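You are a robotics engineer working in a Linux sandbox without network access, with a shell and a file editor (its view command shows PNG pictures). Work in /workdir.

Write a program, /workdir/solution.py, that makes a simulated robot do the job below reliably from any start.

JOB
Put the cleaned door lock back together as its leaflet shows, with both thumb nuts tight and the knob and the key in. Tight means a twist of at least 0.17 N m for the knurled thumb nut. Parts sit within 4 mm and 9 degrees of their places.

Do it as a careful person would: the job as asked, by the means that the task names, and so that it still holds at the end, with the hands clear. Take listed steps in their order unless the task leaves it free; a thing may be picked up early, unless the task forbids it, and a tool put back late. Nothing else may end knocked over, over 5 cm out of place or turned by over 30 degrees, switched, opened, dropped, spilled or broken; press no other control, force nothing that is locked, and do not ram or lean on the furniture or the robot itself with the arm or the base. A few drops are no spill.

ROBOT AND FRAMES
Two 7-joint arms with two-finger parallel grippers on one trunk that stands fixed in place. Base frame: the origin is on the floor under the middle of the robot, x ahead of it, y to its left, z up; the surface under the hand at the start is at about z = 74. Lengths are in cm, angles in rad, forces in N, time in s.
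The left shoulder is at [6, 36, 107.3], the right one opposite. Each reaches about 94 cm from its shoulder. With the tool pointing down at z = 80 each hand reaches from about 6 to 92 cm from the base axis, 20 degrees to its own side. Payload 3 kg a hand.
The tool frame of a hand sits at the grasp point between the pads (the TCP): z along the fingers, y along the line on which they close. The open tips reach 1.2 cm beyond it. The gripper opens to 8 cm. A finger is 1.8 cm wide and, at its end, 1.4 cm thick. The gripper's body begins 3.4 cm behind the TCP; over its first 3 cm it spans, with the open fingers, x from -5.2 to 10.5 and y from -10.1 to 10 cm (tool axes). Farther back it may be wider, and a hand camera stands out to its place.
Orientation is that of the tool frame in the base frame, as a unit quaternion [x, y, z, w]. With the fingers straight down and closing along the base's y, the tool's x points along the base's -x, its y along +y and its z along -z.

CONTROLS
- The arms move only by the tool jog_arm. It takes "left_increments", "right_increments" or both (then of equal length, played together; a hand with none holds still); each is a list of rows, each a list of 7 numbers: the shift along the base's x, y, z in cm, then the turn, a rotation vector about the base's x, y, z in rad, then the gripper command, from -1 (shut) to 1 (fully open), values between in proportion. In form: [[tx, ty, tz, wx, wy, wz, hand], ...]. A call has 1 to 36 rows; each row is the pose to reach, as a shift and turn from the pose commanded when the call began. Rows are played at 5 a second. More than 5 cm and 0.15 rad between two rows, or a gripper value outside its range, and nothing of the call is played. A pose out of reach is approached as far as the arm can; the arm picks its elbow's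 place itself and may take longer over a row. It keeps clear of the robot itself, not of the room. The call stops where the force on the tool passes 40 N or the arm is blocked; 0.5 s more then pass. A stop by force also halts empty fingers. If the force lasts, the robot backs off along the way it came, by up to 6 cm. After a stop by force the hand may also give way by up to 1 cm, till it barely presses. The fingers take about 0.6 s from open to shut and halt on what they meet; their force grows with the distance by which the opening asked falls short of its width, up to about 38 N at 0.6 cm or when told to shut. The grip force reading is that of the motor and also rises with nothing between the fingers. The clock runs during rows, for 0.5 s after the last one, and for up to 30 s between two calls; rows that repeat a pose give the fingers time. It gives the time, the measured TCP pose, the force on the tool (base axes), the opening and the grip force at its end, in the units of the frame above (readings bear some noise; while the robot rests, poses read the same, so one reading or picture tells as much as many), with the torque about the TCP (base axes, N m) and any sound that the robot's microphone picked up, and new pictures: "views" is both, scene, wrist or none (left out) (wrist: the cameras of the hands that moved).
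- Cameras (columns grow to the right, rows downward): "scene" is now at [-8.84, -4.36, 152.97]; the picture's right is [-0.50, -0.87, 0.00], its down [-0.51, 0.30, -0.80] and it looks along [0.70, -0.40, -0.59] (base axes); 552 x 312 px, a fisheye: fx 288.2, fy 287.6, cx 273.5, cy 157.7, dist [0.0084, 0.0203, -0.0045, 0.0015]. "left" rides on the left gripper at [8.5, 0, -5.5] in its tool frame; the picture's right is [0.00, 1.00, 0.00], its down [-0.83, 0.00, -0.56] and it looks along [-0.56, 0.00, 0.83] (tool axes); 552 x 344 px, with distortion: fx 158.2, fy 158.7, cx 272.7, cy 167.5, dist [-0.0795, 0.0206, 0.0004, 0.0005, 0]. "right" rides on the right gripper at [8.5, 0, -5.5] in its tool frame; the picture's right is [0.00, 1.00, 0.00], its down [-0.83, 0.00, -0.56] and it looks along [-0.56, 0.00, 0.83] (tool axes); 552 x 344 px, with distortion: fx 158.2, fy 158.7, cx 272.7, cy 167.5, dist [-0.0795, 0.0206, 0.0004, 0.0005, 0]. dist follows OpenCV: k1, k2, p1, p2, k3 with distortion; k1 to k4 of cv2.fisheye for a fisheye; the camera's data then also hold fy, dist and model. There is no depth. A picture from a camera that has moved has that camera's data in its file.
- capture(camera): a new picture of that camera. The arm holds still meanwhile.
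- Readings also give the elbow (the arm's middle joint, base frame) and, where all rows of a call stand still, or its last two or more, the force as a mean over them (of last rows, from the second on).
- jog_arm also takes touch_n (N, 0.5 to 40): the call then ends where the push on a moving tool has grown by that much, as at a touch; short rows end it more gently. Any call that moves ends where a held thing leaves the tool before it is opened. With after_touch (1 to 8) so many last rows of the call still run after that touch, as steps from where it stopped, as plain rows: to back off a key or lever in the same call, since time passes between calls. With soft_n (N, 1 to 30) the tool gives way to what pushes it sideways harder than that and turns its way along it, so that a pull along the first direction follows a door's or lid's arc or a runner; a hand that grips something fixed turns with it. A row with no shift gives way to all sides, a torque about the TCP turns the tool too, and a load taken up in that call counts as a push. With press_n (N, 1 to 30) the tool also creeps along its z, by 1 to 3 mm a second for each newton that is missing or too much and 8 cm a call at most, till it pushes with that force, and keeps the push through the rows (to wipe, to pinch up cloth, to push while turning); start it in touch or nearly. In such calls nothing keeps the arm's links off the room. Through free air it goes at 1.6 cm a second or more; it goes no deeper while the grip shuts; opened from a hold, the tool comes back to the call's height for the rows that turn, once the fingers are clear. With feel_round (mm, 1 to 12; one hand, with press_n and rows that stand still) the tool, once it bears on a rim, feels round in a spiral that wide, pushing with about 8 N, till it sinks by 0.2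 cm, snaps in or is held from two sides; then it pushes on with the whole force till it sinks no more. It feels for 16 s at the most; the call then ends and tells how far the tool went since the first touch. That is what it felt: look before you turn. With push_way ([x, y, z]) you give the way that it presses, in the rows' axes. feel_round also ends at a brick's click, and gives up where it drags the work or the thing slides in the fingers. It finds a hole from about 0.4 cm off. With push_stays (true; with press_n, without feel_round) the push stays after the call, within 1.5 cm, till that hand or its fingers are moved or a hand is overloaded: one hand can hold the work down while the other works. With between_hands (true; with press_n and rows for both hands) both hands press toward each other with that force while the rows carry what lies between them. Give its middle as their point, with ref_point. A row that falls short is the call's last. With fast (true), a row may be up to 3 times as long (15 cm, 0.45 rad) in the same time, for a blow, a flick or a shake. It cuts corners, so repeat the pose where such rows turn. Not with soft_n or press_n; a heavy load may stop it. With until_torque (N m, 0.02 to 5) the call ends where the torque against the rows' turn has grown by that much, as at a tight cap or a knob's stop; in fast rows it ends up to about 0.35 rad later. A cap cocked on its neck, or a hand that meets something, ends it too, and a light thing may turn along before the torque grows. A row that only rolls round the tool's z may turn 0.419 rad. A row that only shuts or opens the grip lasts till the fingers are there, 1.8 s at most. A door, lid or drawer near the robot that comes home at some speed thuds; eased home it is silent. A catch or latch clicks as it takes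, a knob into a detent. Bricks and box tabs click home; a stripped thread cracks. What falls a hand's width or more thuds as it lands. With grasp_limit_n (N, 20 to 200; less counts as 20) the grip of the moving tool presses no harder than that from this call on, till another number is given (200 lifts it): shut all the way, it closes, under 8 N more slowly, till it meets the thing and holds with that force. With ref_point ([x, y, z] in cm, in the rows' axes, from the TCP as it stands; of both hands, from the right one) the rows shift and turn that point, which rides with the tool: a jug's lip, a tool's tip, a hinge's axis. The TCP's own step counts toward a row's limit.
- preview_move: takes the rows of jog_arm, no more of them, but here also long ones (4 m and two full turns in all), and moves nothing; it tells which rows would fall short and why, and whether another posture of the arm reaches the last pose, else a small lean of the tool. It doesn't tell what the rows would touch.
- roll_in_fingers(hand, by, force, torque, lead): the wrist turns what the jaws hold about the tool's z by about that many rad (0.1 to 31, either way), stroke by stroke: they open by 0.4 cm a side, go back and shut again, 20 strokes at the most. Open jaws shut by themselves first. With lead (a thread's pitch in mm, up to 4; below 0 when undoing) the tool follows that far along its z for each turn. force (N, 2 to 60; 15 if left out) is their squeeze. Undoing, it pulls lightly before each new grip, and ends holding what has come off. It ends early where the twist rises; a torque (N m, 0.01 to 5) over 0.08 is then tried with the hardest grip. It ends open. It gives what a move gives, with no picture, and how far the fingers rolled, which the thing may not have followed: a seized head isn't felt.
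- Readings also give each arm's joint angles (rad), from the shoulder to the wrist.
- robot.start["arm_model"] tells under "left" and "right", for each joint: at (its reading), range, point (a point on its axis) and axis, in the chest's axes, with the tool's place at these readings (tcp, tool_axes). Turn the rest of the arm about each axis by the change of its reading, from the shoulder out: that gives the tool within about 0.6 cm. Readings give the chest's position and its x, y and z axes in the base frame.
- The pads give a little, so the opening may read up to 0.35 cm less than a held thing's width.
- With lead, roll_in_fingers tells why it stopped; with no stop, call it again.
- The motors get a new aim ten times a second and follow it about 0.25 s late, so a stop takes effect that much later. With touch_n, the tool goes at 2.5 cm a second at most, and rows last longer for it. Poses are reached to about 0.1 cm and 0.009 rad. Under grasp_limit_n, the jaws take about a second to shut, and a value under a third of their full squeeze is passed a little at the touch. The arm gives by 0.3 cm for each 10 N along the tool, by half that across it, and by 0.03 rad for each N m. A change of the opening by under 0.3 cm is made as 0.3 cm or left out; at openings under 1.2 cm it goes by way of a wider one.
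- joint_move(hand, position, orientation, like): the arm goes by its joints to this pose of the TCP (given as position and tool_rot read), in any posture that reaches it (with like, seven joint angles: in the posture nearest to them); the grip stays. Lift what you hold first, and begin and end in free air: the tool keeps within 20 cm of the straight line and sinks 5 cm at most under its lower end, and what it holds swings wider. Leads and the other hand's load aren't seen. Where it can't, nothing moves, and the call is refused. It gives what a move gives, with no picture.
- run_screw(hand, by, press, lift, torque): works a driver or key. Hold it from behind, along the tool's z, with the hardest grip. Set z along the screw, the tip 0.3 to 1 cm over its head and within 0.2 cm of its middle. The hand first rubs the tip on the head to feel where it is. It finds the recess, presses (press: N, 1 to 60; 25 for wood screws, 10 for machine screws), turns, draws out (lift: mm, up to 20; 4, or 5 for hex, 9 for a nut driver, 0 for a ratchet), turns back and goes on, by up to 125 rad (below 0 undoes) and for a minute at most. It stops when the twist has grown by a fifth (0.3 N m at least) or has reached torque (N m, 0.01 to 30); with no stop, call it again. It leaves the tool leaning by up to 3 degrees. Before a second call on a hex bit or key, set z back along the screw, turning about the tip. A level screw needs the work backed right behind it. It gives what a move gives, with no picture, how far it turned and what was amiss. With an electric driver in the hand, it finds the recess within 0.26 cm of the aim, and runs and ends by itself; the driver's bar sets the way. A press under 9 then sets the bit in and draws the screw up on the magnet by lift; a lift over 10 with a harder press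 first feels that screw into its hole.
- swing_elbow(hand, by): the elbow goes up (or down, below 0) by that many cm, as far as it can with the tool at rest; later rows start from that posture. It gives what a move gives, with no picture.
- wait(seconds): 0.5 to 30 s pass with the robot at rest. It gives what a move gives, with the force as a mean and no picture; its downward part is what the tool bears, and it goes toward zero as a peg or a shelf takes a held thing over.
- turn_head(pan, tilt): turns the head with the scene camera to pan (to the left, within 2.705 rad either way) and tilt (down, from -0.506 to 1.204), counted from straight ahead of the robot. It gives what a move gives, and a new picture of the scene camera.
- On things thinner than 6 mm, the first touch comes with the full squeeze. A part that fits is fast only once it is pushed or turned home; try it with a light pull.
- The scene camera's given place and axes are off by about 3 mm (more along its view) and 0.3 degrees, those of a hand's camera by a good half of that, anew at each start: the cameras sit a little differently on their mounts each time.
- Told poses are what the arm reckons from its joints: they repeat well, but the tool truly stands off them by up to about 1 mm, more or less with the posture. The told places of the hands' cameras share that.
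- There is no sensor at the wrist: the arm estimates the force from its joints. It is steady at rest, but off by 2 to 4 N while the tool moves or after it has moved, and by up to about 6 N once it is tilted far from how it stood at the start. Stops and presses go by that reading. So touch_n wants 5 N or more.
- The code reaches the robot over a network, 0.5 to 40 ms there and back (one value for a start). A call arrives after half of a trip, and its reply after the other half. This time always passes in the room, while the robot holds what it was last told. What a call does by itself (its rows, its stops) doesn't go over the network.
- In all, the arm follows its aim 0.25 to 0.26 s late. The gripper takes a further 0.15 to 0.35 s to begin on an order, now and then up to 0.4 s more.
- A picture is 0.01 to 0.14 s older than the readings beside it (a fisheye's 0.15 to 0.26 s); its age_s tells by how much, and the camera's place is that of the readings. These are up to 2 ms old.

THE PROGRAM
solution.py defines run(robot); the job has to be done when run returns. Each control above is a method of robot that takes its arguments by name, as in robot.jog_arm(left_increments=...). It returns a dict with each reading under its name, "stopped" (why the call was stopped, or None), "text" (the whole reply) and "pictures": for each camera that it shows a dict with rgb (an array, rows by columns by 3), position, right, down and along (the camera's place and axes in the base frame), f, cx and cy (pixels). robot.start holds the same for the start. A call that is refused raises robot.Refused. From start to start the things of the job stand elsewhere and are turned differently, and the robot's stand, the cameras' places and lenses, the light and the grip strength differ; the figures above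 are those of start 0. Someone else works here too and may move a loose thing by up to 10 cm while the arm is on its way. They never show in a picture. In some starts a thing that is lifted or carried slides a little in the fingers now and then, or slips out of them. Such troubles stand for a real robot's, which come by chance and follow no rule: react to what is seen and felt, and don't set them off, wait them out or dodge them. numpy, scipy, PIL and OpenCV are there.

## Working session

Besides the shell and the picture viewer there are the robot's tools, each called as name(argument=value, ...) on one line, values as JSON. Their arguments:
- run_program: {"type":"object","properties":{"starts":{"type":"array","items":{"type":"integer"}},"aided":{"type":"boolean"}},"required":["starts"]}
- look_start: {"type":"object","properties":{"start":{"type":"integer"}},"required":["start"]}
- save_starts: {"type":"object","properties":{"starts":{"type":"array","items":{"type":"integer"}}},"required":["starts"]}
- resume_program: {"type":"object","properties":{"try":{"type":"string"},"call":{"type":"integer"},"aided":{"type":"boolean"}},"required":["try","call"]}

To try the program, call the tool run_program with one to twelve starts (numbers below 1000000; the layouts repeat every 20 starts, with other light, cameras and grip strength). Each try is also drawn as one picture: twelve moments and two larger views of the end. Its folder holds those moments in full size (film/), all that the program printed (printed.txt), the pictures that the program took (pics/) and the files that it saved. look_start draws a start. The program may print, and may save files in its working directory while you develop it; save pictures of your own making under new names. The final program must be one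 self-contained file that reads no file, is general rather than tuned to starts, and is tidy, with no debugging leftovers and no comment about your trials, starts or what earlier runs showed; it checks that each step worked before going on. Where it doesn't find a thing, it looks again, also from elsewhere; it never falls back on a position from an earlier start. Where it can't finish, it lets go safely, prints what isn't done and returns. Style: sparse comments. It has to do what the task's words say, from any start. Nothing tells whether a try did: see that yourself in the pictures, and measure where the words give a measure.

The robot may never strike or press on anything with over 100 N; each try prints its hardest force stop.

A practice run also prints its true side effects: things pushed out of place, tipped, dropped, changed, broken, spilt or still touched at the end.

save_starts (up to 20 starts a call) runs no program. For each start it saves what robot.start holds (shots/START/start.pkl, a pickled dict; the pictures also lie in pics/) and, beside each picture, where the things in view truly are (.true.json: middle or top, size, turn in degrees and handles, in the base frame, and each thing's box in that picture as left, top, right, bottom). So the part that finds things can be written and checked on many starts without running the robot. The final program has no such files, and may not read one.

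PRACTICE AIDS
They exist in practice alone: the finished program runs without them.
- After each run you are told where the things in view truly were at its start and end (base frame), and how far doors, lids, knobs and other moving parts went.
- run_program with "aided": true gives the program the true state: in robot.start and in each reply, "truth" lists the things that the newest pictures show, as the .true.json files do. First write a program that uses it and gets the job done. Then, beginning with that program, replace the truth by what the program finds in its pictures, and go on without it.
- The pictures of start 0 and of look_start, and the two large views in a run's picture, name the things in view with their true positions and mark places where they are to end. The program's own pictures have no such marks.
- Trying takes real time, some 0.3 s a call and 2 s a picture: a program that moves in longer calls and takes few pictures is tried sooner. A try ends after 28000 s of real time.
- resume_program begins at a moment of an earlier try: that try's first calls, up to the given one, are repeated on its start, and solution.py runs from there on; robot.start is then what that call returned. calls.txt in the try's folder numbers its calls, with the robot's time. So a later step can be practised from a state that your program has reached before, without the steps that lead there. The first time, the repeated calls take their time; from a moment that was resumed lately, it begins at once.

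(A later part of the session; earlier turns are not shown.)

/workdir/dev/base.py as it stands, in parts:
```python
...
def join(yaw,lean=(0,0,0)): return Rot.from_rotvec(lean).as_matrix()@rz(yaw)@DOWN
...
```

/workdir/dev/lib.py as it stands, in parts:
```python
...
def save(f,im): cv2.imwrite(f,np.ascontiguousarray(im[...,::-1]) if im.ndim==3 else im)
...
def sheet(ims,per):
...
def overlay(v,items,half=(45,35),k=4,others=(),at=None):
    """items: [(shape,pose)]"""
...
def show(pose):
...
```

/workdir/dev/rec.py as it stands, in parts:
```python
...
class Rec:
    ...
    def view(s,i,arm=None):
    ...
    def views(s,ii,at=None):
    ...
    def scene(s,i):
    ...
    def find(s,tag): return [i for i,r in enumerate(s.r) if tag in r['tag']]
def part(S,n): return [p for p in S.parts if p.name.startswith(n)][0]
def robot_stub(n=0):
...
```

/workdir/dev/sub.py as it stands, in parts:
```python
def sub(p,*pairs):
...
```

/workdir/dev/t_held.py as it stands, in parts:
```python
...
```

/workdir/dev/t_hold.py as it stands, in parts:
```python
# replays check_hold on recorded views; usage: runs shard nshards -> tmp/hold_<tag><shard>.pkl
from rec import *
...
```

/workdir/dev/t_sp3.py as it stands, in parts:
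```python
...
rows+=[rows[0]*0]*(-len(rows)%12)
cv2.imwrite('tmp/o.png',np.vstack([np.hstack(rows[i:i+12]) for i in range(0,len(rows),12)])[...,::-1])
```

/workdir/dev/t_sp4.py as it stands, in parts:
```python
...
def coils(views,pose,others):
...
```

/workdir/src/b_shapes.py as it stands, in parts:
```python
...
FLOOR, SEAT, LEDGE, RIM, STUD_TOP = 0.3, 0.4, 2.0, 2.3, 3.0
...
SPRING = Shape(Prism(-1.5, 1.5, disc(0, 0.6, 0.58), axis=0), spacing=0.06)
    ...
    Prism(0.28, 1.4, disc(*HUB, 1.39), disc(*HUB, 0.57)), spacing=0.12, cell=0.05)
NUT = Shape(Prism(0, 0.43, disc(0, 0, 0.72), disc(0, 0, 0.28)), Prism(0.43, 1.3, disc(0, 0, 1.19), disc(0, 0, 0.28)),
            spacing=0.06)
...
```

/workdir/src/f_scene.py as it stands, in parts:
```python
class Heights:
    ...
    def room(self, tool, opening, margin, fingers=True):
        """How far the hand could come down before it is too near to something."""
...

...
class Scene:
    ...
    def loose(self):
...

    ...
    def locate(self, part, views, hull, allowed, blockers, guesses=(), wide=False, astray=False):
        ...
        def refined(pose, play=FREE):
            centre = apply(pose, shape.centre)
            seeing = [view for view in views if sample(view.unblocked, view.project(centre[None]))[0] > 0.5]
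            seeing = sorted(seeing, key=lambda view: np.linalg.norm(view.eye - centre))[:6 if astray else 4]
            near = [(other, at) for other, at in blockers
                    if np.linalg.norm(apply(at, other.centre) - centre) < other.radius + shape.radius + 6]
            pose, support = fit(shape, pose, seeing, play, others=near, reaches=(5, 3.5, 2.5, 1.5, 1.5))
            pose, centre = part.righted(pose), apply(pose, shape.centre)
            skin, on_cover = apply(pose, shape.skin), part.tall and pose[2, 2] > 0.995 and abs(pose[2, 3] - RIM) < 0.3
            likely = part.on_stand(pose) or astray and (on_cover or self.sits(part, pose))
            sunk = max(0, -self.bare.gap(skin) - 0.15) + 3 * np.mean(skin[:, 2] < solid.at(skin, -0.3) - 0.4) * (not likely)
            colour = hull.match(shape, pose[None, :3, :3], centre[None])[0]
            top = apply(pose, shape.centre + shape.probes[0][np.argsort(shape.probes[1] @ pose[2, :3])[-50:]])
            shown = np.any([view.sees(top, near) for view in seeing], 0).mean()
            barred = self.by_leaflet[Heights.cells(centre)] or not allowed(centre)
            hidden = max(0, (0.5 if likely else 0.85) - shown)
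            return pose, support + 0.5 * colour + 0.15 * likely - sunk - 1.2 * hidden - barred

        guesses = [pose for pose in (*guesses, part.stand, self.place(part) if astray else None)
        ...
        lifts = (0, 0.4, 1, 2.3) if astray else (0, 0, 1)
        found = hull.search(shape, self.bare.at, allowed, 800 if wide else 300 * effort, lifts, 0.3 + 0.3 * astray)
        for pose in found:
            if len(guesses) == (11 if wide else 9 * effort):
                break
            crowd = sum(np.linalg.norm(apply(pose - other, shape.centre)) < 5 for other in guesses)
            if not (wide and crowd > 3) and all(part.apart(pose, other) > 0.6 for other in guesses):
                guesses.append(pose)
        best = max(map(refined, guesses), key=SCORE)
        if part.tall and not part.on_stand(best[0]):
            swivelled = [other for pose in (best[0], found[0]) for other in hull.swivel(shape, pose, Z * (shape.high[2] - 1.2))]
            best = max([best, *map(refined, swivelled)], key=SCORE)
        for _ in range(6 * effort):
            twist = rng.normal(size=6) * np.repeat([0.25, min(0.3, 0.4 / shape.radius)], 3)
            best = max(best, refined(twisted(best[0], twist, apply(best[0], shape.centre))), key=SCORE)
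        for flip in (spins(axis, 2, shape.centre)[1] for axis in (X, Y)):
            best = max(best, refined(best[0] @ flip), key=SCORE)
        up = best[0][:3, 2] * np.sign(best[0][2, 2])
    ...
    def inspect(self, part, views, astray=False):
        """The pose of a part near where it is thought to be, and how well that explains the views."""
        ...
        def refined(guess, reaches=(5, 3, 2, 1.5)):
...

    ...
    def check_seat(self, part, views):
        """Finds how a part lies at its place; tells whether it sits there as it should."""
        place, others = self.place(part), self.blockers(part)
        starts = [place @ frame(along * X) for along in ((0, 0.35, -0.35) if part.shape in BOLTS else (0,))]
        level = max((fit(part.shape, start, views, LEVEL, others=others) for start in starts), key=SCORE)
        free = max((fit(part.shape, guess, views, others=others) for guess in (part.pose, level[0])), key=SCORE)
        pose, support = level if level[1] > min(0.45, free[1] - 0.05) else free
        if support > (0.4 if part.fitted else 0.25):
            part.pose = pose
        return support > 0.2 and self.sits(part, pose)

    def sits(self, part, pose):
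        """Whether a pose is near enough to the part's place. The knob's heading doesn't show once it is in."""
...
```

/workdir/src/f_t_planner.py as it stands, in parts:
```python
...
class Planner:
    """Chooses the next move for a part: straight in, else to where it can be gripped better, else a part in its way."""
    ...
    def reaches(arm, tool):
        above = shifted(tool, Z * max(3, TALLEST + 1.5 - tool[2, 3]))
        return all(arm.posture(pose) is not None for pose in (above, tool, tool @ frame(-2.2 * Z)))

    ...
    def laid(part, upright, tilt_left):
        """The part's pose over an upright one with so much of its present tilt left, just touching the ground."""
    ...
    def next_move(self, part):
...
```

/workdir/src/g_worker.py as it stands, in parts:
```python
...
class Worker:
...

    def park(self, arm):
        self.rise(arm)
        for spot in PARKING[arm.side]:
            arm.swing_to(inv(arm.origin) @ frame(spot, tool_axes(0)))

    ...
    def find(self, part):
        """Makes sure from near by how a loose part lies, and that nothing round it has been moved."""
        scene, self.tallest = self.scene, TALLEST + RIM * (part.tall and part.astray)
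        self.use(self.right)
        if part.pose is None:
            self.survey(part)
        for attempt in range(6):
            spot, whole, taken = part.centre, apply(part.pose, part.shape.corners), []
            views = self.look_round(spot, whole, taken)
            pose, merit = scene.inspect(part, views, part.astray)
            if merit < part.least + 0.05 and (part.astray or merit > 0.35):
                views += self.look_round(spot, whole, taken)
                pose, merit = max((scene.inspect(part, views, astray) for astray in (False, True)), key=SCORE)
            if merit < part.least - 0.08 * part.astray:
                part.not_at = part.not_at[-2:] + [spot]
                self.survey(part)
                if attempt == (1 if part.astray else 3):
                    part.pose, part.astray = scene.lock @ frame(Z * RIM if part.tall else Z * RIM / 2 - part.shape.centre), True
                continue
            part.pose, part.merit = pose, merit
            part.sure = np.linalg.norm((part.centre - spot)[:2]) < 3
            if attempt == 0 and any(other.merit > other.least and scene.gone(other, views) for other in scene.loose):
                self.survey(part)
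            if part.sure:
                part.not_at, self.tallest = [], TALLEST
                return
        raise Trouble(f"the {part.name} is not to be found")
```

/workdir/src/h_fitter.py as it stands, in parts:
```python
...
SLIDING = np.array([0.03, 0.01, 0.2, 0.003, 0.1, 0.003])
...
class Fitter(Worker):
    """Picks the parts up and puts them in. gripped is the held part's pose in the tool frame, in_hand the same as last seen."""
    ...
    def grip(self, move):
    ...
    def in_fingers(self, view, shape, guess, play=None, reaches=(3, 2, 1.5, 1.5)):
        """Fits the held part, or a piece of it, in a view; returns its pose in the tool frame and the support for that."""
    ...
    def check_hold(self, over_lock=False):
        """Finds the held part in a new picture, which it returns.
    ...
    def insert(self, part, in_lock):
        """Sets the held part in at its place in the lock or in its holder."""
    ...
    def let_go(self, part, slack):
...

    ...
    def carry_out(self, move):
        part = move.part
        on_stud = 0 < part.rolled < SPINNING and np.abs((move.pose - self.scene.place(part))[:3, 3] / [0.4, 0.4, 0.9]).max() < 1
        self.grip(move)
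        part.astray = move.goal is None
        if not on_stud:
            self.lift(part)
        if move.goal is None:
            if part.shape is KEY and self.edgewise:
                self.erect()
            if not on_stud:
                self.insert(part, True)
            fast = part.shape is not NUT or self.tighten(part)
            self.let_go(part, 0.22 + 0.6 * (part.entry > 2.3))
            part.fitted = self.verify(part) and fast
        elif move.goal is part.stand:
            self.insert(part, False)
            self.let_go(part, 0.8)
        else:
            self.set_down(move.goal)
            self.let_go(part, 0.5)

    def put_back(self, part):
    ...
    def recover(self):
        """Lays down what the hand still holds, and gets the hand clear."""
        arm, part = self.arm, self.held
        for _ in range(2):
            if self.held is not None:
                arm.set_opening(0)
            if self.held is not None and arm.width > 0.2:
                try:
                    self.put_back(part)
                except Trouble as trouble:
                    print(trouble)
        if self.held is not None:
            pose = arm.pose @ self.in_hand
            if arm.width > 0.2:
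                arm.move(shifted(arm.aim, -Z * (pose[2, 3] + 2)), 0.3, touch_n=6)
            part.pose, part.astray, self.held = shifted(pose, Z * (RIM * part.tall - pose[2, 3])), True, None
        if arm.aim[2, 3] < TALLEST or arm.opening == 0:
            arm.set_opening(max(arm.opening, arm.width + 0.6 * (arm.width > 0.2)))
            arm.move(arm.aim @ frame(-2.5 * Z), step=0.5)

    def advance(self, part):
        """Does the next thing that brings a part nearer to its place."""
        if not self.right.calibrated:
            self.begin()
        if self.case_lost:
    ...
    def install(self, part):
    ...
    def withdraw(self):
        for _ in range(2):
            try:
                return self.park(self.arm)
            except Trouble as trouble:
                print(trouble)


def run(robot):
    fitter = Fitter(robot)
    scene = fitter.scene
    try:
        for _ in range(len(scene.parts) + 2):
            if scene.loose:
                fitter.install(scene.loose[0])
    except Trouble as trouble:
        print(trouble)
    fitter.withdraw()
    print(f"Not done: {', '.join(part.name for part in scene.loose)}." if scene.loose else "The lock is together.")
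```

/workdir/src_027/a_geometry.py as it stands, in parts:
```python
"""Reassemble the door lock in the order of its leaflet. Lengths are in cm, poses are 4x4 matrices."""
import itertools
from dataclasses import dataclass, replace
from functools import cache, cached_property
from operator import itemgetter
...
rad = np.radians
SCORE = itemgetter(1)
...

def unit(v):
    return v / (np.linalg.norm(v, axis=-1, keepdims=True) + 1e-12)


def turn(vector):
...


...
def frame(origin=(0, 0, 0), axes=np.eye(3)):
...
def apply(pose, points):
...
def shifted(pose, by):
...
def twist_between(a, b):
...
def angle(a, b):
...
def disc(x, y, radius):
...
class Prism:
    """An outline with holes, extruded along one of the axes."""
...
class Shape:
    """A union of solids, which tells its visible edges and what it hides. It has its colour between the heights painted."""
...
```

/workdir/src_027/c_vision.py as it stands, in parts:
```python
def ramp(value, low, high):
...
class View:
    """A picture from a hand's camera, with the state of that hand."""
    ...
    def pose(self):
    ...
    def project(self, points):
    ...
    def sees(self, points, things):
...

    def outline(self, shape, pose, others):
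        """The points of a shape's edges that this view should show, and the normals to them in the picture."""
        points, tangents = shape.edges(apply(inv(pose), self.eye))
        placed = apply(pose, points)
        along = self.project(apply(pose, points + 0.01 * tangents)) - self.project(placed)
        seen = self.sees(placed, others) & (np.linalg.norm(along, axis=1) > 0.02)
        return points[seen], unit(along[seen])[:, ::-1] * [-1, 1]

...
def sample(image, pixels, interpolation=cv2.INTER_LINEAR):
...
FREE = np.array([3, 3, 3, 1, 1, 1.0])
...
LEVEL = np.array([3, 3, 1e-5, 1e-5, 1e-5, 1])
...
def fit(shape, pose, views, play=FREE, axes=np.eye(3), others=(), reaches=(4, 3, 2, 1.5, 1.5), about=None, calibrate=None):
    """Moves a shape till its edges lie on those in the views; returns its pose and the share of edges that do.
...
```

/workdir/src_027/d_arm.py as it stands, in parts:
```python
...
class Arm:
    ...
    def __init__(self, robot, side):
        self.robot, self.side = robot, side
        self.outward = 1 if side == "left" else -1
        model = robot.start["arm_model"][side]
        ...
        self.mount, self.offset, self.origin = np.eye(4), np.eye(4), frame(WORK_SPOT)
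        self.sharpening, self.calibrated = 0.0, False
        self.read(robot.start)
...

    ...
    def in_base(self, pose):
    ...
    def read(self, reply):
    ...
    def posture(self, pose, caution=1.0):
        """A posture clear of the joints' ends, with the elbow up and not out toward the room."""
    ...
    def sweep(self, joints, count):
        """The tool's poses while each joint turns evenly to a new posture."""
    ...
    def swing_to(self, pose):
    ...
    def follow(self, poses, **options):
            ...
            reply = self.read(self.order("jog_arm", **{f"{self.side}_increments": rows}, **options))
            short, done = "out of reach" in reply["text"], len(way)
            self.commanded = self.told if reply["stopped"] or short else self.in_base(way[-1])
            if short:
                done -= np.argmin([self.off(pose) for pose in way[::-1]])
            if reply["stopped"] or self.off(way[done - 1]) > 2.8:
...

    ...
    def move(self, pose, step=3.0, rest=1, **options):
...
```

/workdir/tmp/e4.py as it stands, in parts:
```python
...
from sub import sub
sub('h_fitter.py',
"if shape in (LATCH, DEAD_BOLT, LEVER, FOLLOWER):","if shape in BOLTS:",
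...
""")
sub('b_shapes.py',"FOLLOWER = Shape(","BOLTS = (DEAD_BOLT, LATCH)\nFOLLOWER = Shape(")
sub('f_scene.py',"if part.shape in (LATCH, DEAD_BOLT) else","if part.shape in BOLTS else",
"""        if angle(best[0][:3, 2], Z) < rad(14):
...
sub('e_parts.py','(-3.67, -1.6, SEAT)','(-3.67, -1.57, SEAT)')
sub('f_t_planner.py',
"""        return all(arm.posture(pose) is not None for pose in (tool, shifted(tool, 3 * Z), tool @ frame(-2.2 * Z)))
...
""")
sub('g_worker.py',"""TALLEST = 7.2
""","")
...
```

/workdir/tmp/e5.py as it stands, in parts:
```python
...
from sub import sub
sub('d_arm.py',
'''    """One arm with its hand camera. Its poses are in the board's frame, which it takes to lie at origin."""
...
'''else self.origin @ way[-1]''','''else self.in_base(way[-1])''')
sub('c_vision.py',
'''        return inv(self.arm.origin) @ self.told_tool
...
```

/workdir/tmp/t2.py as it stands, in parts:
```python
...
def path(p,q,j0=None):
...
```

```bash
cd /workdir && cat > tmp/e.py <<'E'
import sys; sys.path.insert(0,'dev')
from sub import sub
sub('a_geometry.py','import itertools\n','import itertools\nfrom contextlib import contextmanager\n',
'''def unit(v):''','''@contextmanager
def trying():
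    """Reports a trouble and goes on."""
    try:
        yield
    except Trouble as trouble:
        print(trouble)


def unit(v):''')
sub('c_vision.py','''    def outline(self, shape, pose, others):''','''    def coils(self, pose, others):
        """How plainly a spring's coils show at a pose, from 0 to 1."""
        points = apply(pose, SPRING.centre + np.outer(np.linspace(-1.1, 1.1, 45), X))
        points += 0.5 * unit(np.cross(np.cross(pose[:3, 0], self.eye - points[0]), pose[:3, 0]))
        light = sample(self.features, self.project(points), cv2.INTER_CUBIC)[:, 0]
        ripple = np.abs(light - ndimage.uniform_filter1d(light, 7)) * self.sees(points, others)
        return ramp(np.median(ripple), 0.006, 0.014)

    def outline(self, shape, pose, others):''')
sub('f_scene.py','''            return pose, support + 0.5 * colour + 0.15 * likely - sunk - 1.2 * hidden - barred
''','''            smooth = 1 - max(view.coils(pose, near) for view in views) if shape is SPRING and not wide else 0
            return pose, support + 0.5 * colour + 0.15 * likely - sunk - 1.2 * hidden - 0.3 * smooth - barred
''',
'''        best = max(map(refined, guesses), key=SCORE)
''','''        best = max([*map(refined, guesses), refined(found[0], FREE / 1000)], key=SCORE)
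''',
'''        return support > 0.2 and self.sits(part, pose)
''','''        if part.shape is SPRING and max(view.coils(pose, others) for view in views) < 0.5:
            return False
        return support > 0.2 and self.sits(part, pose)
''')
sub('g_worker.py','''                if attempt == (1 if part.astray else 3):
                    part.pose, part.astray = scene.lock @ frame(Z * RIM if part.tall else Z * RIM / 2 - part.shape.centre), True
''','''                if part.astray and (attempt == 3 or attempt == 1 and part.merit < part.least + 0.1):
                    part.pose = scene.lock @ frame(Z * RIM if part.tall else Z * RIM / 2 - part.shape.centre)
''',
'''    def park(self, arm):''','''    def unfold(self):
        """Swings an arm that has run out of reach up and away by its joints, along the clearest way."""
        arm, heights, ways = self.arm, self.scene.heights(), []
        for x, y, z in itertools.product((0, -8, 8), (0, -8, 8, 16), (18, 26)):
            goal = shifted(arm.pose, (x, y, z - arm.pose[2, 3]))
            joints = arm.posture(goal)
            if joints is not None:
                gaps = [heights.room(tool, arm.width, 0.3) for tool in arm.sweep(joints, 30)]
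                ways.append((goal, np.minimum(gaps, 1).sum() - 0.01 * np.hypot(x, y)))
        if ways:
            arm.swing_to(max(ways, key=SCORE)[0])

    def park(self, arm):''')
sub('d_arm.py','self.sharpening, self.calibrated = 0.0, False','self.sharpening, self.calibrated, self.cramped = 0.0, False, False',
'''            short, done = "out of reach" in reply["text"], len(way)
            self.commanded = self.told if reply["stopped"] or short else self.in_base(way[-1])
            if short:
''','''            self.cramped, done = "out of reach" in reply["text"], len(way)
            self.commanded = self.told if reply["stopped"] or self.cramped else self.in_base(way[-1])
            if self.cramped:
''')
sub('h_fitter.py','''            try:
                self.insert(part, False)
                return self.let_go(part, 0.8)
            except Trouble as trouble:
                print(trouble)
''','''            with trying():
                self.insert(part, False)
                return self.let_go(part, 0.8)
''','''                try:
                    self.put_back(part)
                except Trouble as trouble:
                    print(trouble)
''','''                with trying():
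                    self.put_back(part)
''','''            arm.move(arm.aim @ frame(-2.5 * Z), step=0.5)

''','''            arm.move(arm.aim @ frame(-2.5 * Z), step=0.5)
        if arm.cramped:
            with trying():
                self.unfold()

''','''            try:
                return self.park(self.arm)
            except Trouble as trouble:
                print(trouble)
''','''            with trying():
                return self.park(self.arm)
''','''    try:
        for _ in range(len(scene.parts) + 2):
            if scene.loose:
                fitter.install(scene.loose[0])
    except Trouble as trouble:
        print(trouble)
''','''    with trying():
        for _ in range(len(scene.parts) + 2):
            if scene.loose:
                fitter.install(scene.loose[0])
''')
E
python tmp/e.py && python dev/t_sp2.py 2>&1 | grep -E "found|local"
cat > dev/t_unf.py <<'E'
from rec import *
R=Rec('028_start146'); i=len(R.r)-1; r=R.r[i]; print(r['tag'],r['joints'])
F=Fitter(robot_stub(6)); F.scene=R.scene(i); a=F.right; a.origin=r['origin']; a.told=a.commanded=r['pose']; a.joints=r['joints']; a.width=r['w']
print(show(a.pose))
def sw(g):
    j=a.posture(g,0); H=F.scene.heights(); print(show(g),j); 
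    for t in a.sweep(j,15): print(t[:3,3],round(H.room(t,a.width,.3),1))
a.swing_to=sw; t=time.time(); F.unfold(); print(time.time()-t)
E
python dev/t_unf.py
```

```text
found [-0.8 14.2 -0.3] 0.6634186465032847
local [-0.8 14.2 -0.3] 0.362885639204225
found [-0.8 14.3 -0.3] 0.8125443692031165
local [-0.8 14.3 -0.3] 0.5163605317364419
found [-0.8 14.2 -0.4] 0.4643318674063851
local [-0.8 14.3 -0.3] 0.2563165989681979
/grip [ 1.682 -0.054 -1.346  3.032 -0.585  0.232 -0.239]
[ 17.554 -18.142   5.49 ] yaw -23.8 tilt 174.0
[ 17.554 -18.142  18.   ] yaw -23.8 tilt 174.0 [ 0.267 -0.643  0.3    3.046  0.16   0.808 -0.769]
[ 17.507 -18.139   5.498] 3.0
[ 16.813 -18.639   5.884] 3.3
[ 16.134 -18.978   6.495] 3.9
[ 15.512 -19.167   7.299] 4.6
[ 14.983 -19.225   8.26 ] 5.5
[ 14.575 -19.177   9.342] 7.7
[ 14.309 -19.05   10.503] 8.7
[ 14.198 -18.874  11.702] 9.8
[ 14.245 -18.676  12.898] 10.9
[ 14.45  -18.483  14.05 ] 12.0
[ 14.805 -18.314  15.122] 12.0
[ 15.302 -18.186  16.079] 13.1
[ 15.931 -18.111  16.893] 14.0
[ 16.684 -18.094  17.539] 14.9
[ 17.555 -18.142  17.998] 15.5
0.6284151077270508
```

```bash
cd /workdir && cat > dev/t_nut.py <<'E'
from rec import *
R=Rec('028_start136')
for i in (166,174,194):
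    F=Fitter(robot_stub(16)); S=R.scene(i+2); F.scene=F.planner.scene=S; A=R.arm(i+2); F.right.origin=F.left.origin=A.origin
    P=part(S,'first nut'); P.pose,m=S.inspect(P,R.views([i,i+1,i+2]),i==166); print(i,show(P.pose),m)
    for k in range(4):
        t=time.time()
        try: mv=F.planner.next_move(P)
        except Trouble as e: print(e); break
        tool=mv.pose@mv.grip.tool
        print('  ',mv.arm.side,mv.part.name,f"cost {mv.cost:.1f} w {mv.grip.width} lean {np.degrees(angle(tool[:3,2],-Z)):.0f}",'lock' if mv.goal is None else show(mv.goal)+f" lean {np.degrees(angle((mv.goal@mv.grip.holding)[:3,2],-Z)):.0f}",f"{time.time()-t:.0f}s")
        if mv.goal is None: break
        mv.part.pose=mv.goal
        tl=angle(mv.goal[:3,2],Z)
        if tl<rad(40): mv.part.pose=Planner.laid(P,shifted(frame(mv.goal[:3,3]*[1,1,0]),-.05*Z),0)
E
python dev/t_nut.py; python dev/t_held.py 028_start136 198 203 173 165 2>&1 | tail
```

```text
166 [  4.323 -15.827   1.3  ] yaw -106.0 tilt 180.0 0.9682064972790165
   right first nut cost 9.0 w 2.38 lean 18 [ -0.    -14.622   1.792] yaw -180.0 tilt 107.0 lean 55 2s
   right first nut cost 5.2 w 2.38 lean 19 [ -0.    -14.344   0.377] yaw -180.0 tilt 32.0 lean 56 2s
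   right first nut cost 0.0 w 2.38 lean 0 lock 0s
174 [  2.982 -13.958   1.3  ] yaw 126.5 tilt 180.0 0.8795217867107386
   right first nut cost 7.6 w 2.38 lean 18 [ -0.    -14.622   1.792] yaw -180.0 tilt 107.0 lean 55 2s
   right first nut cost 5.2 w 2.38 lean 19 [ -0.    -14.344   0.377] yaw -180.0 tilt 32.0 lean 56 2s
   right first nut cost 0.0 w 2.38 lean 0 lock 0s
194 [-4.271 -9.06   1.3  ] yaw 101.8 tilt 180.0 0.8811903504444554
   right first nut cost 10.2 w 2.38 lean 0 [ -3.   -11.     1.31] yaw -90.0 tilt 180.0 lean 0 2s
   left first nut cost 8.1 w 2.38 lean 23 [ -3.    -14.622   1.559] yaw -180.0 tilt 107.0 lean 50 2s
   right first nut cost 5.7 w 2.38 lean 19 [ -3.    -14.344   0.554] yaw -180.0 tilt 32.0 lean 56 2s
   right first nut cost 0.0 w 2.38 lean 0 lock 0s
198 est [-4.4  -8.93  2.24] true [(array([-4.32, -8.94,  2.24]), 159.0), (array([  4.47, -20.55,   0.04]), 42.0)] lock [-0.055  0.149  0.   ] yaw -0.0 tilt 0.0 [(array([-0.01,  0.16,  1.54]), 0.0)] place [-5.05  0.85  3.01]
203 est [ -3.2  -10.88   2.24] true [(array([ -3.12, -10.84,   2.24]), 19.0), (array([  4.47, -20.55,   0.04]), 42.0)] lock [-0.055  0.149  0.   ] yaw -0.0 tilt 0.0 [(array([-0.01,  0.16,  1.54]), 0.0)] place [-5.05  0.85  3.01]
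173 est [  4.29 -15.82   2.16] true [(array([  4.28, -15.75,   2.24]), 35.0), (array([  4.47, -20.55,   0.04]), 42.0)] lock [-0.004  0.13   0.   ] yaw 0.2 tilt 0.0 [(array([-0.01,  0.16,  1.54]), 0.0)] place [-5.01  0.81  3.01]
165 est [ 19.96 -18.65   2.28] true [(array([ 19.97, -18.66,   2.34]), 162.0), (array([  4.47, -20.55,   0.04]), 42.0)] lock [-0.004  0.13   0.   ] yaw 0.2 tilt 0.0 [(array([-0.01,  0.16,  1.54]), 0.0)] place [-5.01  0.81  3.01]
```

```bash
cd /workdir && cat dev/t_hold.py | head -40; cat > dev/t_nut2.py <<'E'
from rec import *
R=Rec('028_start136'); ims=[]
for i in [k for k in R.find('check_hold') if k>160][:8]:
    r=R.r[i]; F=Fitter(robot_stub(16)); F.scene=R.scene(i); P=F.held=part(F.scene,r['held']); F.gripped=F.in_hand=r['gripped']; v=R.view(i); F.arm.look=lambda:v
    g=F.gripped; base=F.in_fingers(v,NUT,g)
    try: F.check_hold(); res='ok'
    except Trouble as e: res=str(e)
    sl=F.in_fingers(v,NUT,F.gripped,SLIDING,(1.5,))
    print(i,res,f"{base[1]:.2f} {sl[1]:.2f}",twist_between(g,F.in_hand),apply(F.in_hand,NUT.centre)-apply(g,NUT.centre))
    ims.append(overlay(v,[(NUT,v.tool@g),(NUT,v.tool@F.in_hand)],k=4)); ims.append(overlay(v,[(NUT,v.tool@shifted(g,50*Y))],at=apply(v.tool@g,NUT.centre)))
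save('tmp/o.png',sheet(ims,4))
E
python dev/t_nut2.py
```

```text
# replays check_hold on recorded views; usage: runs shard nshards -> tmp/hold_<tag><shard>.pkl
from rec import *
out=[]; tag=sys.argv[4]
class A_:
    def look(s): return s.v
for f in sorted(g for r in sys.argv[1].split(',') for g in glob.glob(f'runs/{r}*'))[int(sys.argv[2])::int(sys.argv[3])]:
    R=Rec(f[5:]); g=None; S=Scene()
    for i,r in enumerate(R.r[:-1]):
        if 'check_hold' not in r['tag']: g=None; continue
        P=part(S,r['held'])
        if P.tall or P.shape is SPRING: continue
        A=R.arm(i); F=Fitter.__new__(Fitter); F.arm=A_(); F.arm.v=v=R.view(i,A); F.held=P; F.in_hand=F.gripped=g=r['gripped'] if g is None else g; g0=g
        T=[t for t in r['truth'] if P.name.replace('first ','').replace('second ','') in t['name'] and 'size' in t]
        try: F.check_hold('insert' in r['tag']); res=''
        except Trouble as e: res=str(e)[-20:]
        g=F.gripped
        c=min((apply(inv(v.tool),apply(inv(A.origin),t['centre'])) for t in T),key=np.linalg.norm,default=np.full(3,np.nan))
        out.append((f[5:8]+'/'+f[14:],i,P.name,c-apply(F.in_hand,P.shape.centre),g is not g0,res))
pickle.dump(out,open(f'tmp/hold_{tag}{sys.argv[2]}.pkl','wb'))
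165 ok 0.49 0.53 [-0.026 -0.006 -0.002 -0.    -0.001 -0.   ] [-0.026 -0.006 -0.002]
173 ok 0.29 0.30 [-0.06  -0.002 -0.001 -0.     0.    -0.   ] [-0.06  -0.002 -0.001]
178 ok 0.29 0.30 [ 0.018 -0.002  0.    -0.    -0.001  0.   ] [ 0.018 -0.002  0.   ]
198 the first nut has slid in the fingers 0.32 0.48 [ 0.057 -0.009 -0.008  0.    -0.256  0.   ] [-0.109 -0.009 -0.009]
203 the first nut has slid in the fingers 0.25 0.42 [ 0.094 -0.004  0.003  0.    -0.262  0.   ] [-0.076 -0.004  0.003]
208 ok 0.40 0.41 [ 0.007  0.001 -0.     0.    -0.001  0.   ] [ 0.007  0.001 -0.   ]
213 the first nut has slid in the fingers 0.25 0.47 [ 0.097 -0.     0.073 -0.    -0.266 -0.   ] [-0.074 -0.     0.062]
218 ok 0.28 0.30 [-0.012 -0.003 -0.001 -0.    -0.001 -0.   ] [-0.013 -0.003 -0.001]
```

View /workdir/tmp/o.png

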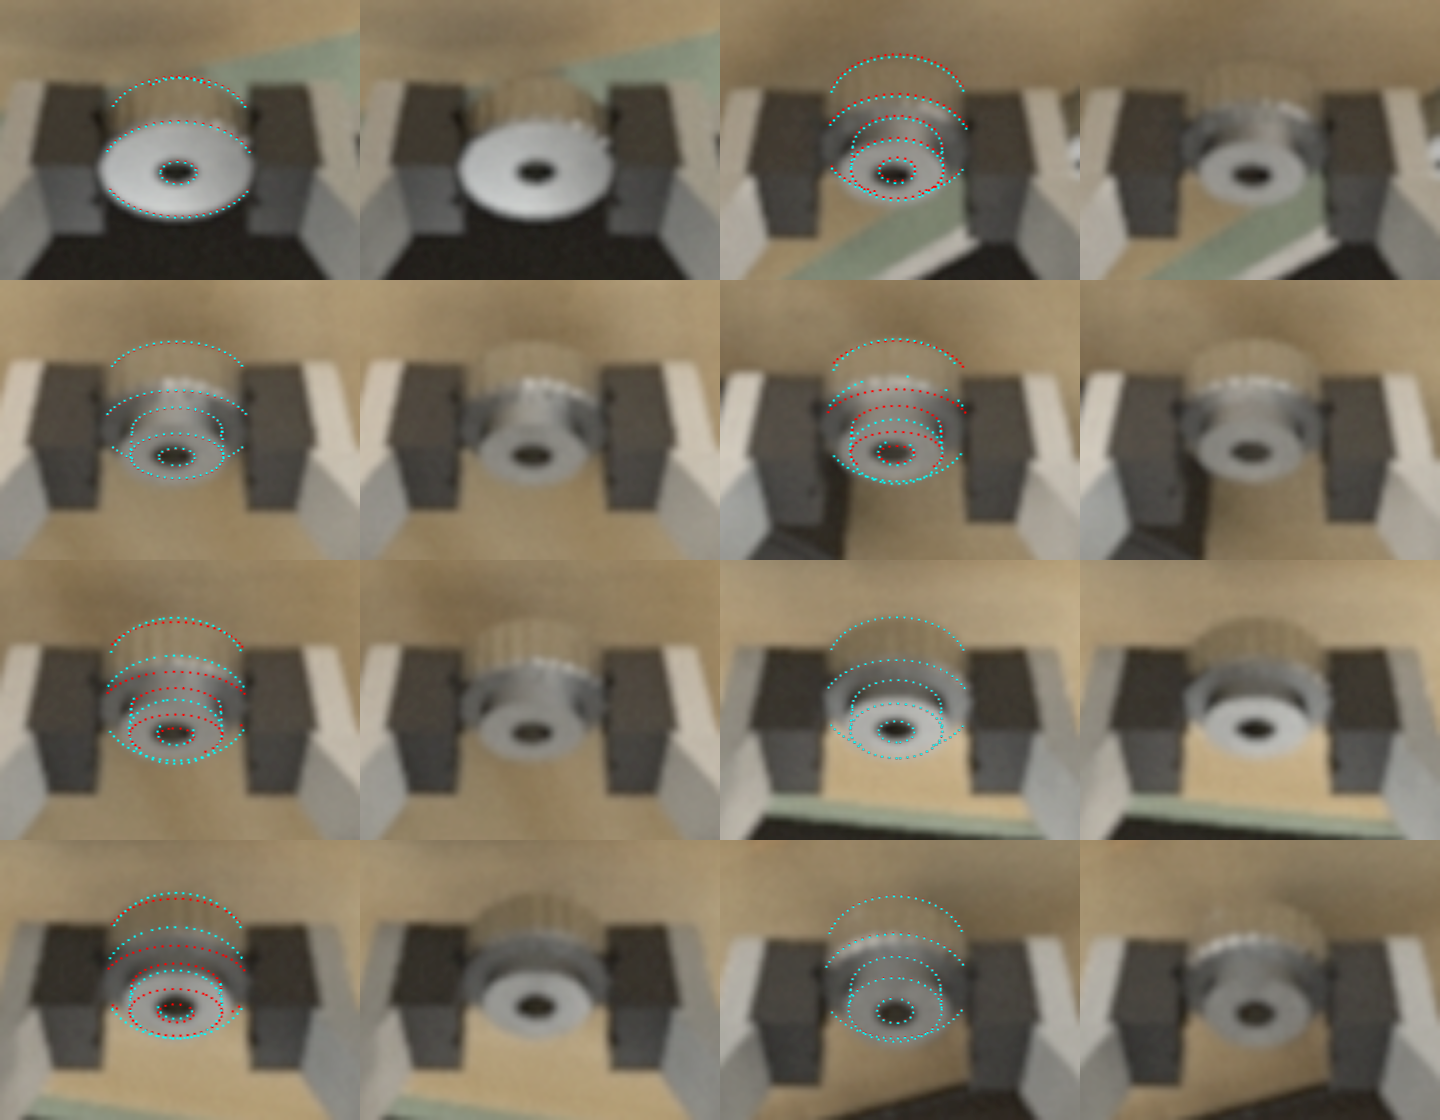

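```bash
cd /workdir && cat > dev/t_nut3.py <<'E'
from rec import *
R=Rec('028_start136'); G=[]
for i in (166,169,174,194,199):
    S=R.scene(i+3); G.append((R.views([i,i+1,i+2]),part(S,'first nut').pose))
for r,h in itertools.product((.72,.77,.82,.87),(.43,.5,.57,.64)):
    N=Shape(Prism(0,h,disc(0,0,r),disc(0,0,.28)),Prism(h,1.3,disc(0,0,1.19),disc(0,0,.28)),spacing=.06); o=[]
    for V,p in G:
        c=apply(p,NUT.centre); q=frame([c[0],c[1],1.3],turn(np.pi*X)); a=fit(N,q,V,LEVEL); b=fit(N,a[0],V); o.append((a[1],b[1],np.degrees(angle(b[0][:3,2],-Z))))
    print(r,h,np.mean(o,0))
E
python dev/t_nut3.py
```

```text
0.72 0.43 [0.461 0.499 3.219]
0.72 0.5 [0.475 0.506 3.403]
0.72 0.57 [0.461 0.496 3.431]
0.72 0.64 [0.427 0.391 3.446]
0.77 0.43 [0.509 0.531 1.614]
0.77 0.5 [0.521 0.539 1.715]
0.77 0.57 [0.495 0.54  1.934]
0.77 0.64 [0.457 0.458 2.67 ]
0.82 0.43 [0.544 0.557 1.345]
0.82 0.5 [0.547 0.582 0.939]
0.82 0.57 [0.52  0.585 1.   ]
0.82 0.64 [0.489 0.57  1.439]
0.87 0.43 [0.483 0.537 2.935]
0.87 0.5 [0.521 0.538 2.211]
0.87 0.57 [0.51  0.5   1.306]
0.87 0.64 [0.498 0.544 1.242]
```

```bash
cd /workdir && python - <<'E'
import sys; sys.path.insert(0,'dev')
from sub import sub
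sub('b_shapes.py','Prism(0, 0.43, disc(0, 0, 0.72), disc(0, 0, 0.28)), Prism(0.43, 1.3,','Prism(0, 0.5, disc(0, 0, 0.81), disc(0, 0, 0.28)), Prism(0.5, 1.3,')
sub('f_t_planner.py','TALLEST + 1.5 - tool[2, 3]','TALLEST + 0.3 - tool[2, 3]')
E
python dev/t_nut2.py | cut -c1-60; (python dev/tplan.py 29 30 > tmp/pc0.txt &  python dev/tplan.py 23 26 > tmp/pc1.txt; wait); cat tmp/pc0.txt tmp/pc1.txt | cut -c1-400; echo; cat tmp/pb*.txt | grep -A14 -E "^ *(== *)?(29|30)\b" | cut -c1-300 | head -40
```

```text
165 ok 0.47 0.51 [-0.019 -0.005 -0.001 -0.    -0.001 -0.   ]
173 ok 0.26 0.22 [-0.07  -0.009 -0.001 -0.     0.001 -0.   ]
178 ok 0.31 0.32 [-0.011 -0.008 -0.    -0.    -0.     0.   ]
198 ok 0.33 0.34 [ 0.001 -0.008 -0.    -0.    -0.     0.   ]
203 ok 0.32 0.33 [ 0.011 -0.01  -0.    -0.    -0.001  0.   ]
208 ok 0.55 0.57 [ 0.035  0.002  0.     0.    -0.     0.   ]
213 ok 0.44 0.49 [ 0.039  0.003  0.002 -0.    -0.001 -0.   ]
218 ok 0.50 0.48 [-0.058  0.004 -0.005 -0.    -0.     0.   ]
29 dea:1.8 bra cop lat fol [r sprL18:1.8>[ -3. -14.]] spr cov fir sec key kno 8s
30 dea:2.0 bra:1.1 [r cop:1.0>[-15. -14.]] cop~:2.2 lat fol~:0.5 spr cov fir sec~~:1.8 key kno 5s
23 dea:1.5 bra [r cop:1.0>[  6. -11.]] cop:0.7 lat:0.5 [r fol~L11:2.8>[  6. -11.]] fol [r kno>[15.  3.]] spr~L5:2.0 cov fir sec key kno 8s
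26 dea:2.0 bra cop lat folL18:0.6 sprL24:0.8 cov fir [r secL11:0.5>[  6. -14.]] sec key knoL24:3.4 16s

29 dea:1.8 bra cop lat fol [r sprL38:4.8>[ -3. -14.]] spr cov fir sec key kno 25s
30 dea:2.0 bra:1.1 [r cop:0.9>[-15. -14.]] cop~:2.2 lat fol~:0.5 spr cov fir sec~~:1.8 key kno 6s
31 dea:2.0 bra cop lat:0.6 [r fol:0.5>[ -6. -11.]] fol spr~L5:0.7 cov fir~:0.5 [r secL24:1.9>[ -6. -11.]t12] sec key kno 9s
32 dea~~:3.3 bra:1.0 cop lat fol spr:1.2 cov [r firL14:0.5>[  6. -11.]] fir [r secL14:0.7>[  6. -14.]] sec key kno 15s
33 dea:2.0 bra cop lat:0.7 fol [r spr~~L4:5.0>[-21.  -5.]] spr cov fir [r secL7:0.2>[  6. -14.]] sec key kno 32s
34 [r kno>[15.  3.]] dea:1.9 bra:1.0 cop lat [r fol~L6:1.6>[  3. -14.]] fol [r spr~L11:1.5>[  0. -11.]] spr:1.2 cov [r firL13:1.1>[  3. -14.]] fir sec key kno 14s
36 dea:1.5 bra cop lat:0.9 folL38:1.3 [r spr~:3.3>[-15.  -5.]] spr cov [r firL15:0.6>[  6. -14.]] fir [r secL9:0.6>[  3. -14.]] sec key kno 42s
37 dea:1.5 bra cop lat fol spr:0.9 cov fir [r secL12:2.7>[-12. -14.]t24] sec key kno 9s
38 [r deaL15:0.6>[-15.  -5.]] dea:1.5 bra cop lat fol~~:2.5 [r spr~:2.4>[  3. -14.]] spr cov fir~~:2.2 sec key kno 7s
39 dea~:3.2 bra cop lat fol spr~:1.0 cov [r firL24:1.1>[  6. -14.]] fir [r sec~L17:1.3>[  6. -11.]] sec key kno 29s
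```

```bash
cd /workdir
awk 'length>120 {print FILENAME":"FNR": "$0}' src/*.py | sed 's#src/##'; cat > dev/unused.py <<'E'
import ast,re,glob,collections
s=''.join(open(f).read() for f in sorted(glob.glob('src/*.py'))); t=ast.parse(s)
loads=collections.Counter(); defs=set()
for n in ast.walk(t):
    if isinstance(n,ast.Name): (loads.update([n.id]) if isinstance(n.ctx,ast.Load) else None)
    if isinstance(n,ast.Attribute): (loads.update([n.attr]) if isinstance(n.ctx,ast.Load) else defs.add(n.attr))
    if isinstance(n,(ast.FunctionDef,ast.ClassDef)): defs.add(n.name)
    if isinstance(n,ast.alias): defs.add(n.asname or n.name)
for n in t.body:
    if isinstance(n,ast.Assign): defs|={m.id for x in n.targets for m in ast.walk(x) if isinstance(m,ast.Name)}
print('unused',[d for d in defs if not loads[d] and not d.startswith('__')])
for f in ast.walk(t):
    if isinstance(f,ast.FunctionDef):
        L={n.id for n in ast.walk(f) if isinstance(n,ast.Name) and isinstance(n.ctx,ast.Load)}
        S={n.id for n in ast.walk(f) if isinstance(n,ast.Name) and isinstance(n.ctx,ast.Store)}|{a.arg for a in f.args.args}
        u=S-L-{'_','self'}
        if u: print(f.name,u)
E
python dev/unused.py
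```

```text
a_geometry.py:194:     """A union of solids, which tells its visible edges and what it hides. It has its colour between the heights painted."""
a_geometry.py:212:         return self.holds(*np.ix_(*[np.arange(a, b + 3 * self.cell, self.cell) for a, b in zip(self.origin, self.high)]))
b_shapes.py:32:     disc(1.98, 0, 0.33), mirrored((-2.1, 0.57), (-1.32, 0.57), (-1.32, 0.28), (-0.82, 0.28), (-0.82, 0.57), (-0.05, 0.57))))
b_shapes.py:61:     *[Prism(0, 0.95, box(x - 0.38, x + 0.38, -0.9, 0.9) + rest) for x in (-1.35, 1.3) for rest in (BRASS_REST, COPPER_REST)],
c_vision.py:86:         """For each pixel, the material it shows and how much it counts. Things far wider than a given shape hardly do."""
c_vision.py:140: def fit(shape, pose, views, play=FREE, axes=np.eye(3), others=(), reaches=(4, 3, 2, 1.5, 1.5), about=None, calibrate=None):
c_vision.py:184:     """From views of the case: how a hand's camera sits, how soft its pictures are, and where the arm takes the lock to be."""
c_vision.py:195:             offsets, strength = view.nearest_edges(view.project(apply(view.tool, stripes)), np.tile(X[:2], (32, 1)), 2.5)
c_w_search.py:29:         ground gives the height under points, and the shape may lie lifts over it; toppled is the chance that it isn't upright.
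c_w_search.py:33:         odds = (top * (1.05 - ndimage.uniform_filter(top, round(7 / self.cell))) ** 2 * allowed(self.grid[:, :, 0])).ravel()
c_w_search.py:39:         turns = turns * Rotation.from_rotvec(0.4 * odd[:, None] * rng.normal(size=(count, 3))) * Rotation.from_rotvec(sides)
c_w_search.py:45:             return self.match(shape, axes, centres) - 0.06 * (spots[:, 2] + (odd | sides.any(1))) - ~allowed(centres), centres
c_w_search.py:59:         return [frame(centre - axes @ shape.centre, axes) for centre, axes in zip(centres[order], turns.as_matrix()[order])]
d_arm.py:105:         return np.array([inv(self.origin) @ self.chain(between)[0] for between in np.linspace(self.joints, joints, count)])
d_arm.py:163:         joints = next((found for found in (self.posture(goal, caution) for caution in (1, 0)) if found is not None), None)
e_parts.py:12:     grips = np.recarray(len(closings), [("tool", float, (4, 4)), ("holding", float, (4, 4)), ("width", float), ("cost", float)])
e_parts.py:61:         approaches = Rotation.from_rotvec(closings * pitches).apply(unit(closings * (closings @ up)[:, None] - up + 1e-9))
e_parts.py:112:                + pinches([(0, 0, 0.65), *[(*(0.5 * way[:2] * s), 0.65) for way in (X, Y) for s in (1, -1)]], [Z], 1.3, 1))
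e_parts.py:116:              [from_above((-4.95, 0, 0.85), closing, 2.56, 0.6, turns=1, cost=cost) for closing, cost in ((Y, 0), (-Y, 2))],
e_parts.py:133:              pinches([(x, 0, 0.6) for x in (-0.8, 0, 0.8)], around(X, Y), 1.16) + 5 * pinches([(0, 0, 0.6)], [X], 3.0, 1.5),
e_parts.py:136:              [from_above(point, closing, width, 0.66, cost=cost) for point, closing, width, cost in balanced], balanced, stand=(*COVER_REST, 1)),
e_parts.py:141:              3 * pinches([BOW], [X], 2.4) + 3 * pinches([BOW], [Y], 0.44) + pinches([BOW], around(Y, X)[2:5] + around(Y, X)[-4:-1], 2.4, 1)
e_parts.py:144:         Part("knob", KNOB, "brass", (*HUB, 0.85), 3.4, [from_above((0, 0, 4.95), Y, 4.4, 0.34, [slant], 24, cost=2.5 * (slant > 12)) for slant in slants],
f_scene.py:42:         return min(self.gaps(piece, tool[None], opening, margin)[0] for piece in (hand_points() if fingers else ["body"]))
f_scene.py:88:         """Things behind the board count as leaning back like the leaflet; those beside it as high or, in hope, as low."""
f_scene.py:95:         self.fixed, self.low_sided = (Heights(np.float32(np.where(around & ~behind, np.maximum(ground, beside), ground)))
f_scene.py:122:         """The pose that explains the views best, and how well. A wide search spends only a few guesses on any one spot."""
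f_scene.py:136:             sunk = max(0, -self.bare.gap(skin) - 0.15) + 3 * np.mean(skin[:, 2] < solid.at(skin, -0.3) - 0.4) * (not likely)
f_scene.py:157:             swivelled = [other for pose in (best[0], found[0]) for other in hull.swivel(shape, pose, Z * (shape.high[2] - 1.2))]
f_scene.py:166:             level = refined(twisted(best[0], np.r_[0, 0, 0, rotvec(aligning(up, Z))], apply(best[0], shape.centre)), UPRIGHT)
f_scene.py:219:             others = [(p.shape, guess @ inv(self.lock) @ p.pose if p.fitted else p.pose) for p in self.parts if p.pose is not None]
f_scene.py:224:             return sum(fit(*thing, views, LEVEL / 30, others=[other for other in things if other is not thing])[1] for thing in things)
f_scene.py:228:             guesses = [guess for view in views for guess in case_guesses(view, 20, 4) if guess[:3, 0] @ self.lock[:3, 0] > 0]
f_t_planner.py:5:     """Take the part, which lies at pose, with this arm, grip and opening, and bring it to goal (None: into the lock)."""
f_t_planner.py:71:         free, low = (distance(blocked)[Heights.cells(grid)] for blocked in (np.abs(heights.values) > 0.1, heights.values > 4))
f_t_planner.py:98:         levels += [(rad(90), 3), (rad(100), 3.5), (rad(107), 5)] * bool(tilt > rad(120)) + [(tilt, 10)] * bool(tilt > rad(30))
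f_t_planner.py:134:         """A way for the tool that pushes the tip of a key, pinched across its bow, against a holder till it hangs straight.
f_t_planner.py:148:             if (heights.fits(np.array(way), np.full(len(way), 2.4), 0.4).all() and heights.gap(apply(way[0] @ in_hand, KEY.skin), 0.3) > 0
f_t_planner.py:197:         moves = (self.stowing(other, heights, arm) or self.staging(other, heights, goals, arm) for arm in (self.right, self.left))
f_t_planner.py:208:                 for other in sorted(near, key=lambda other: (other.shape is not KEY, -np.linalg.norm(other.centre - part.centre))):
g_worker.py:104:         """A pose from which to see the centre and, if may be, the whole round it, not at the bearings taken; and its bearing."""
g_worker.py:152:         missing = [part for part in scene.loose if (scene.gone(part, views) if part.sure else part is sought or not part.astray)]
h_fitter.py:15: BOLT_TRIES = [(0, aside, 0) for aside in (0, 0.06, -0.06, 0.12, -0.12)] + [(0.15, 0.03, 0), (-0.15, -0.03, 0), (0, 0.18, 0), (0, -0.18, 0)]
h_fitter.py:19:     ((0.13 * ahead, 0.12 * aside, 0) for ahead in range(-3, 4) for aside in range(-2, 3) if 0 < abs(ahead) + abs(aside) < 4),
h_fitter.py:33:     """Picks the parts up and puts them in. gripped is the held part's pose in the tool frame, in_hand the same as last seen."""
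h_fitter.py:67:         """Goes straight to a pose or to a touch on the way, with the part still in the fingers; tells whether it touched."""
h_fitter.py:94:         """Fits the held part, or a piece of it, in a view; returns its pose in the tool frame and the support for that."""
h_fitter.py:99:         pose, support = fit(shape, tool @ guess, [view], play, tool[:3, :3] @ plumb(tool), whole, reaches, apply(inv(guess), PADS))
h_fitter.py:123:         slid, better = max([found for found in fits if apply(found[0], pinched)[2] > PADS[2] - 0.15], key=SCORE, default=(None, 0))
h_fitter.py:196:                 arm.follow([shifted(above, self.scene.lock[:3, 0] * (along - short)) for along in (-0.2, 0, 0.15, 0.28, 0.28, 0.15, 0.07)])
h_fitter.py:206:         """Lowers the tool toward a height, feeling for the way past edges; tells whether it came within leeway of it."""
h_fitter.py:230:         """If the held part's tip stands on the rim of its hole, turns it or taps round till it sinks; tells whether it did."""
h_fitter.py:249:         twists = np.c_[0.12 * np.sin(2 * phases), 0.12 * np.sin(3 * phases), (floor - arm.aim[2, 3]) * ramp(phases, -1, np.pi),
h_fitter.py:265:         """Runs the nut between the fingers down its stud till it resists for good, and turns it tight; tells whether it is."""
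h_fitter.py:297:         """Looks whether the part sits in its place, and how the others do; in doubt, it looks again from other sides."""
h_fitter.py:302:             views += self.look_round(apply(scene.place(amiss[0]), amiss[0].shape.centre), apply(scene.lock, CASE.corners), taken)
h_fitter.py:305:                 amiss = [one for one in (*others, part) if not scene.check_seat(one, views) and (one.tall or one is part)]
h_fitter.py:327:         on_stud = 0 < part.rolled < SPINNING and np.abs((move.pose - self.scene.place(part))[:3, 3] / [0.4, 0.4, 0.9]).max() < 1
unused ['torque', 'run']
creases {'spacing'}
```

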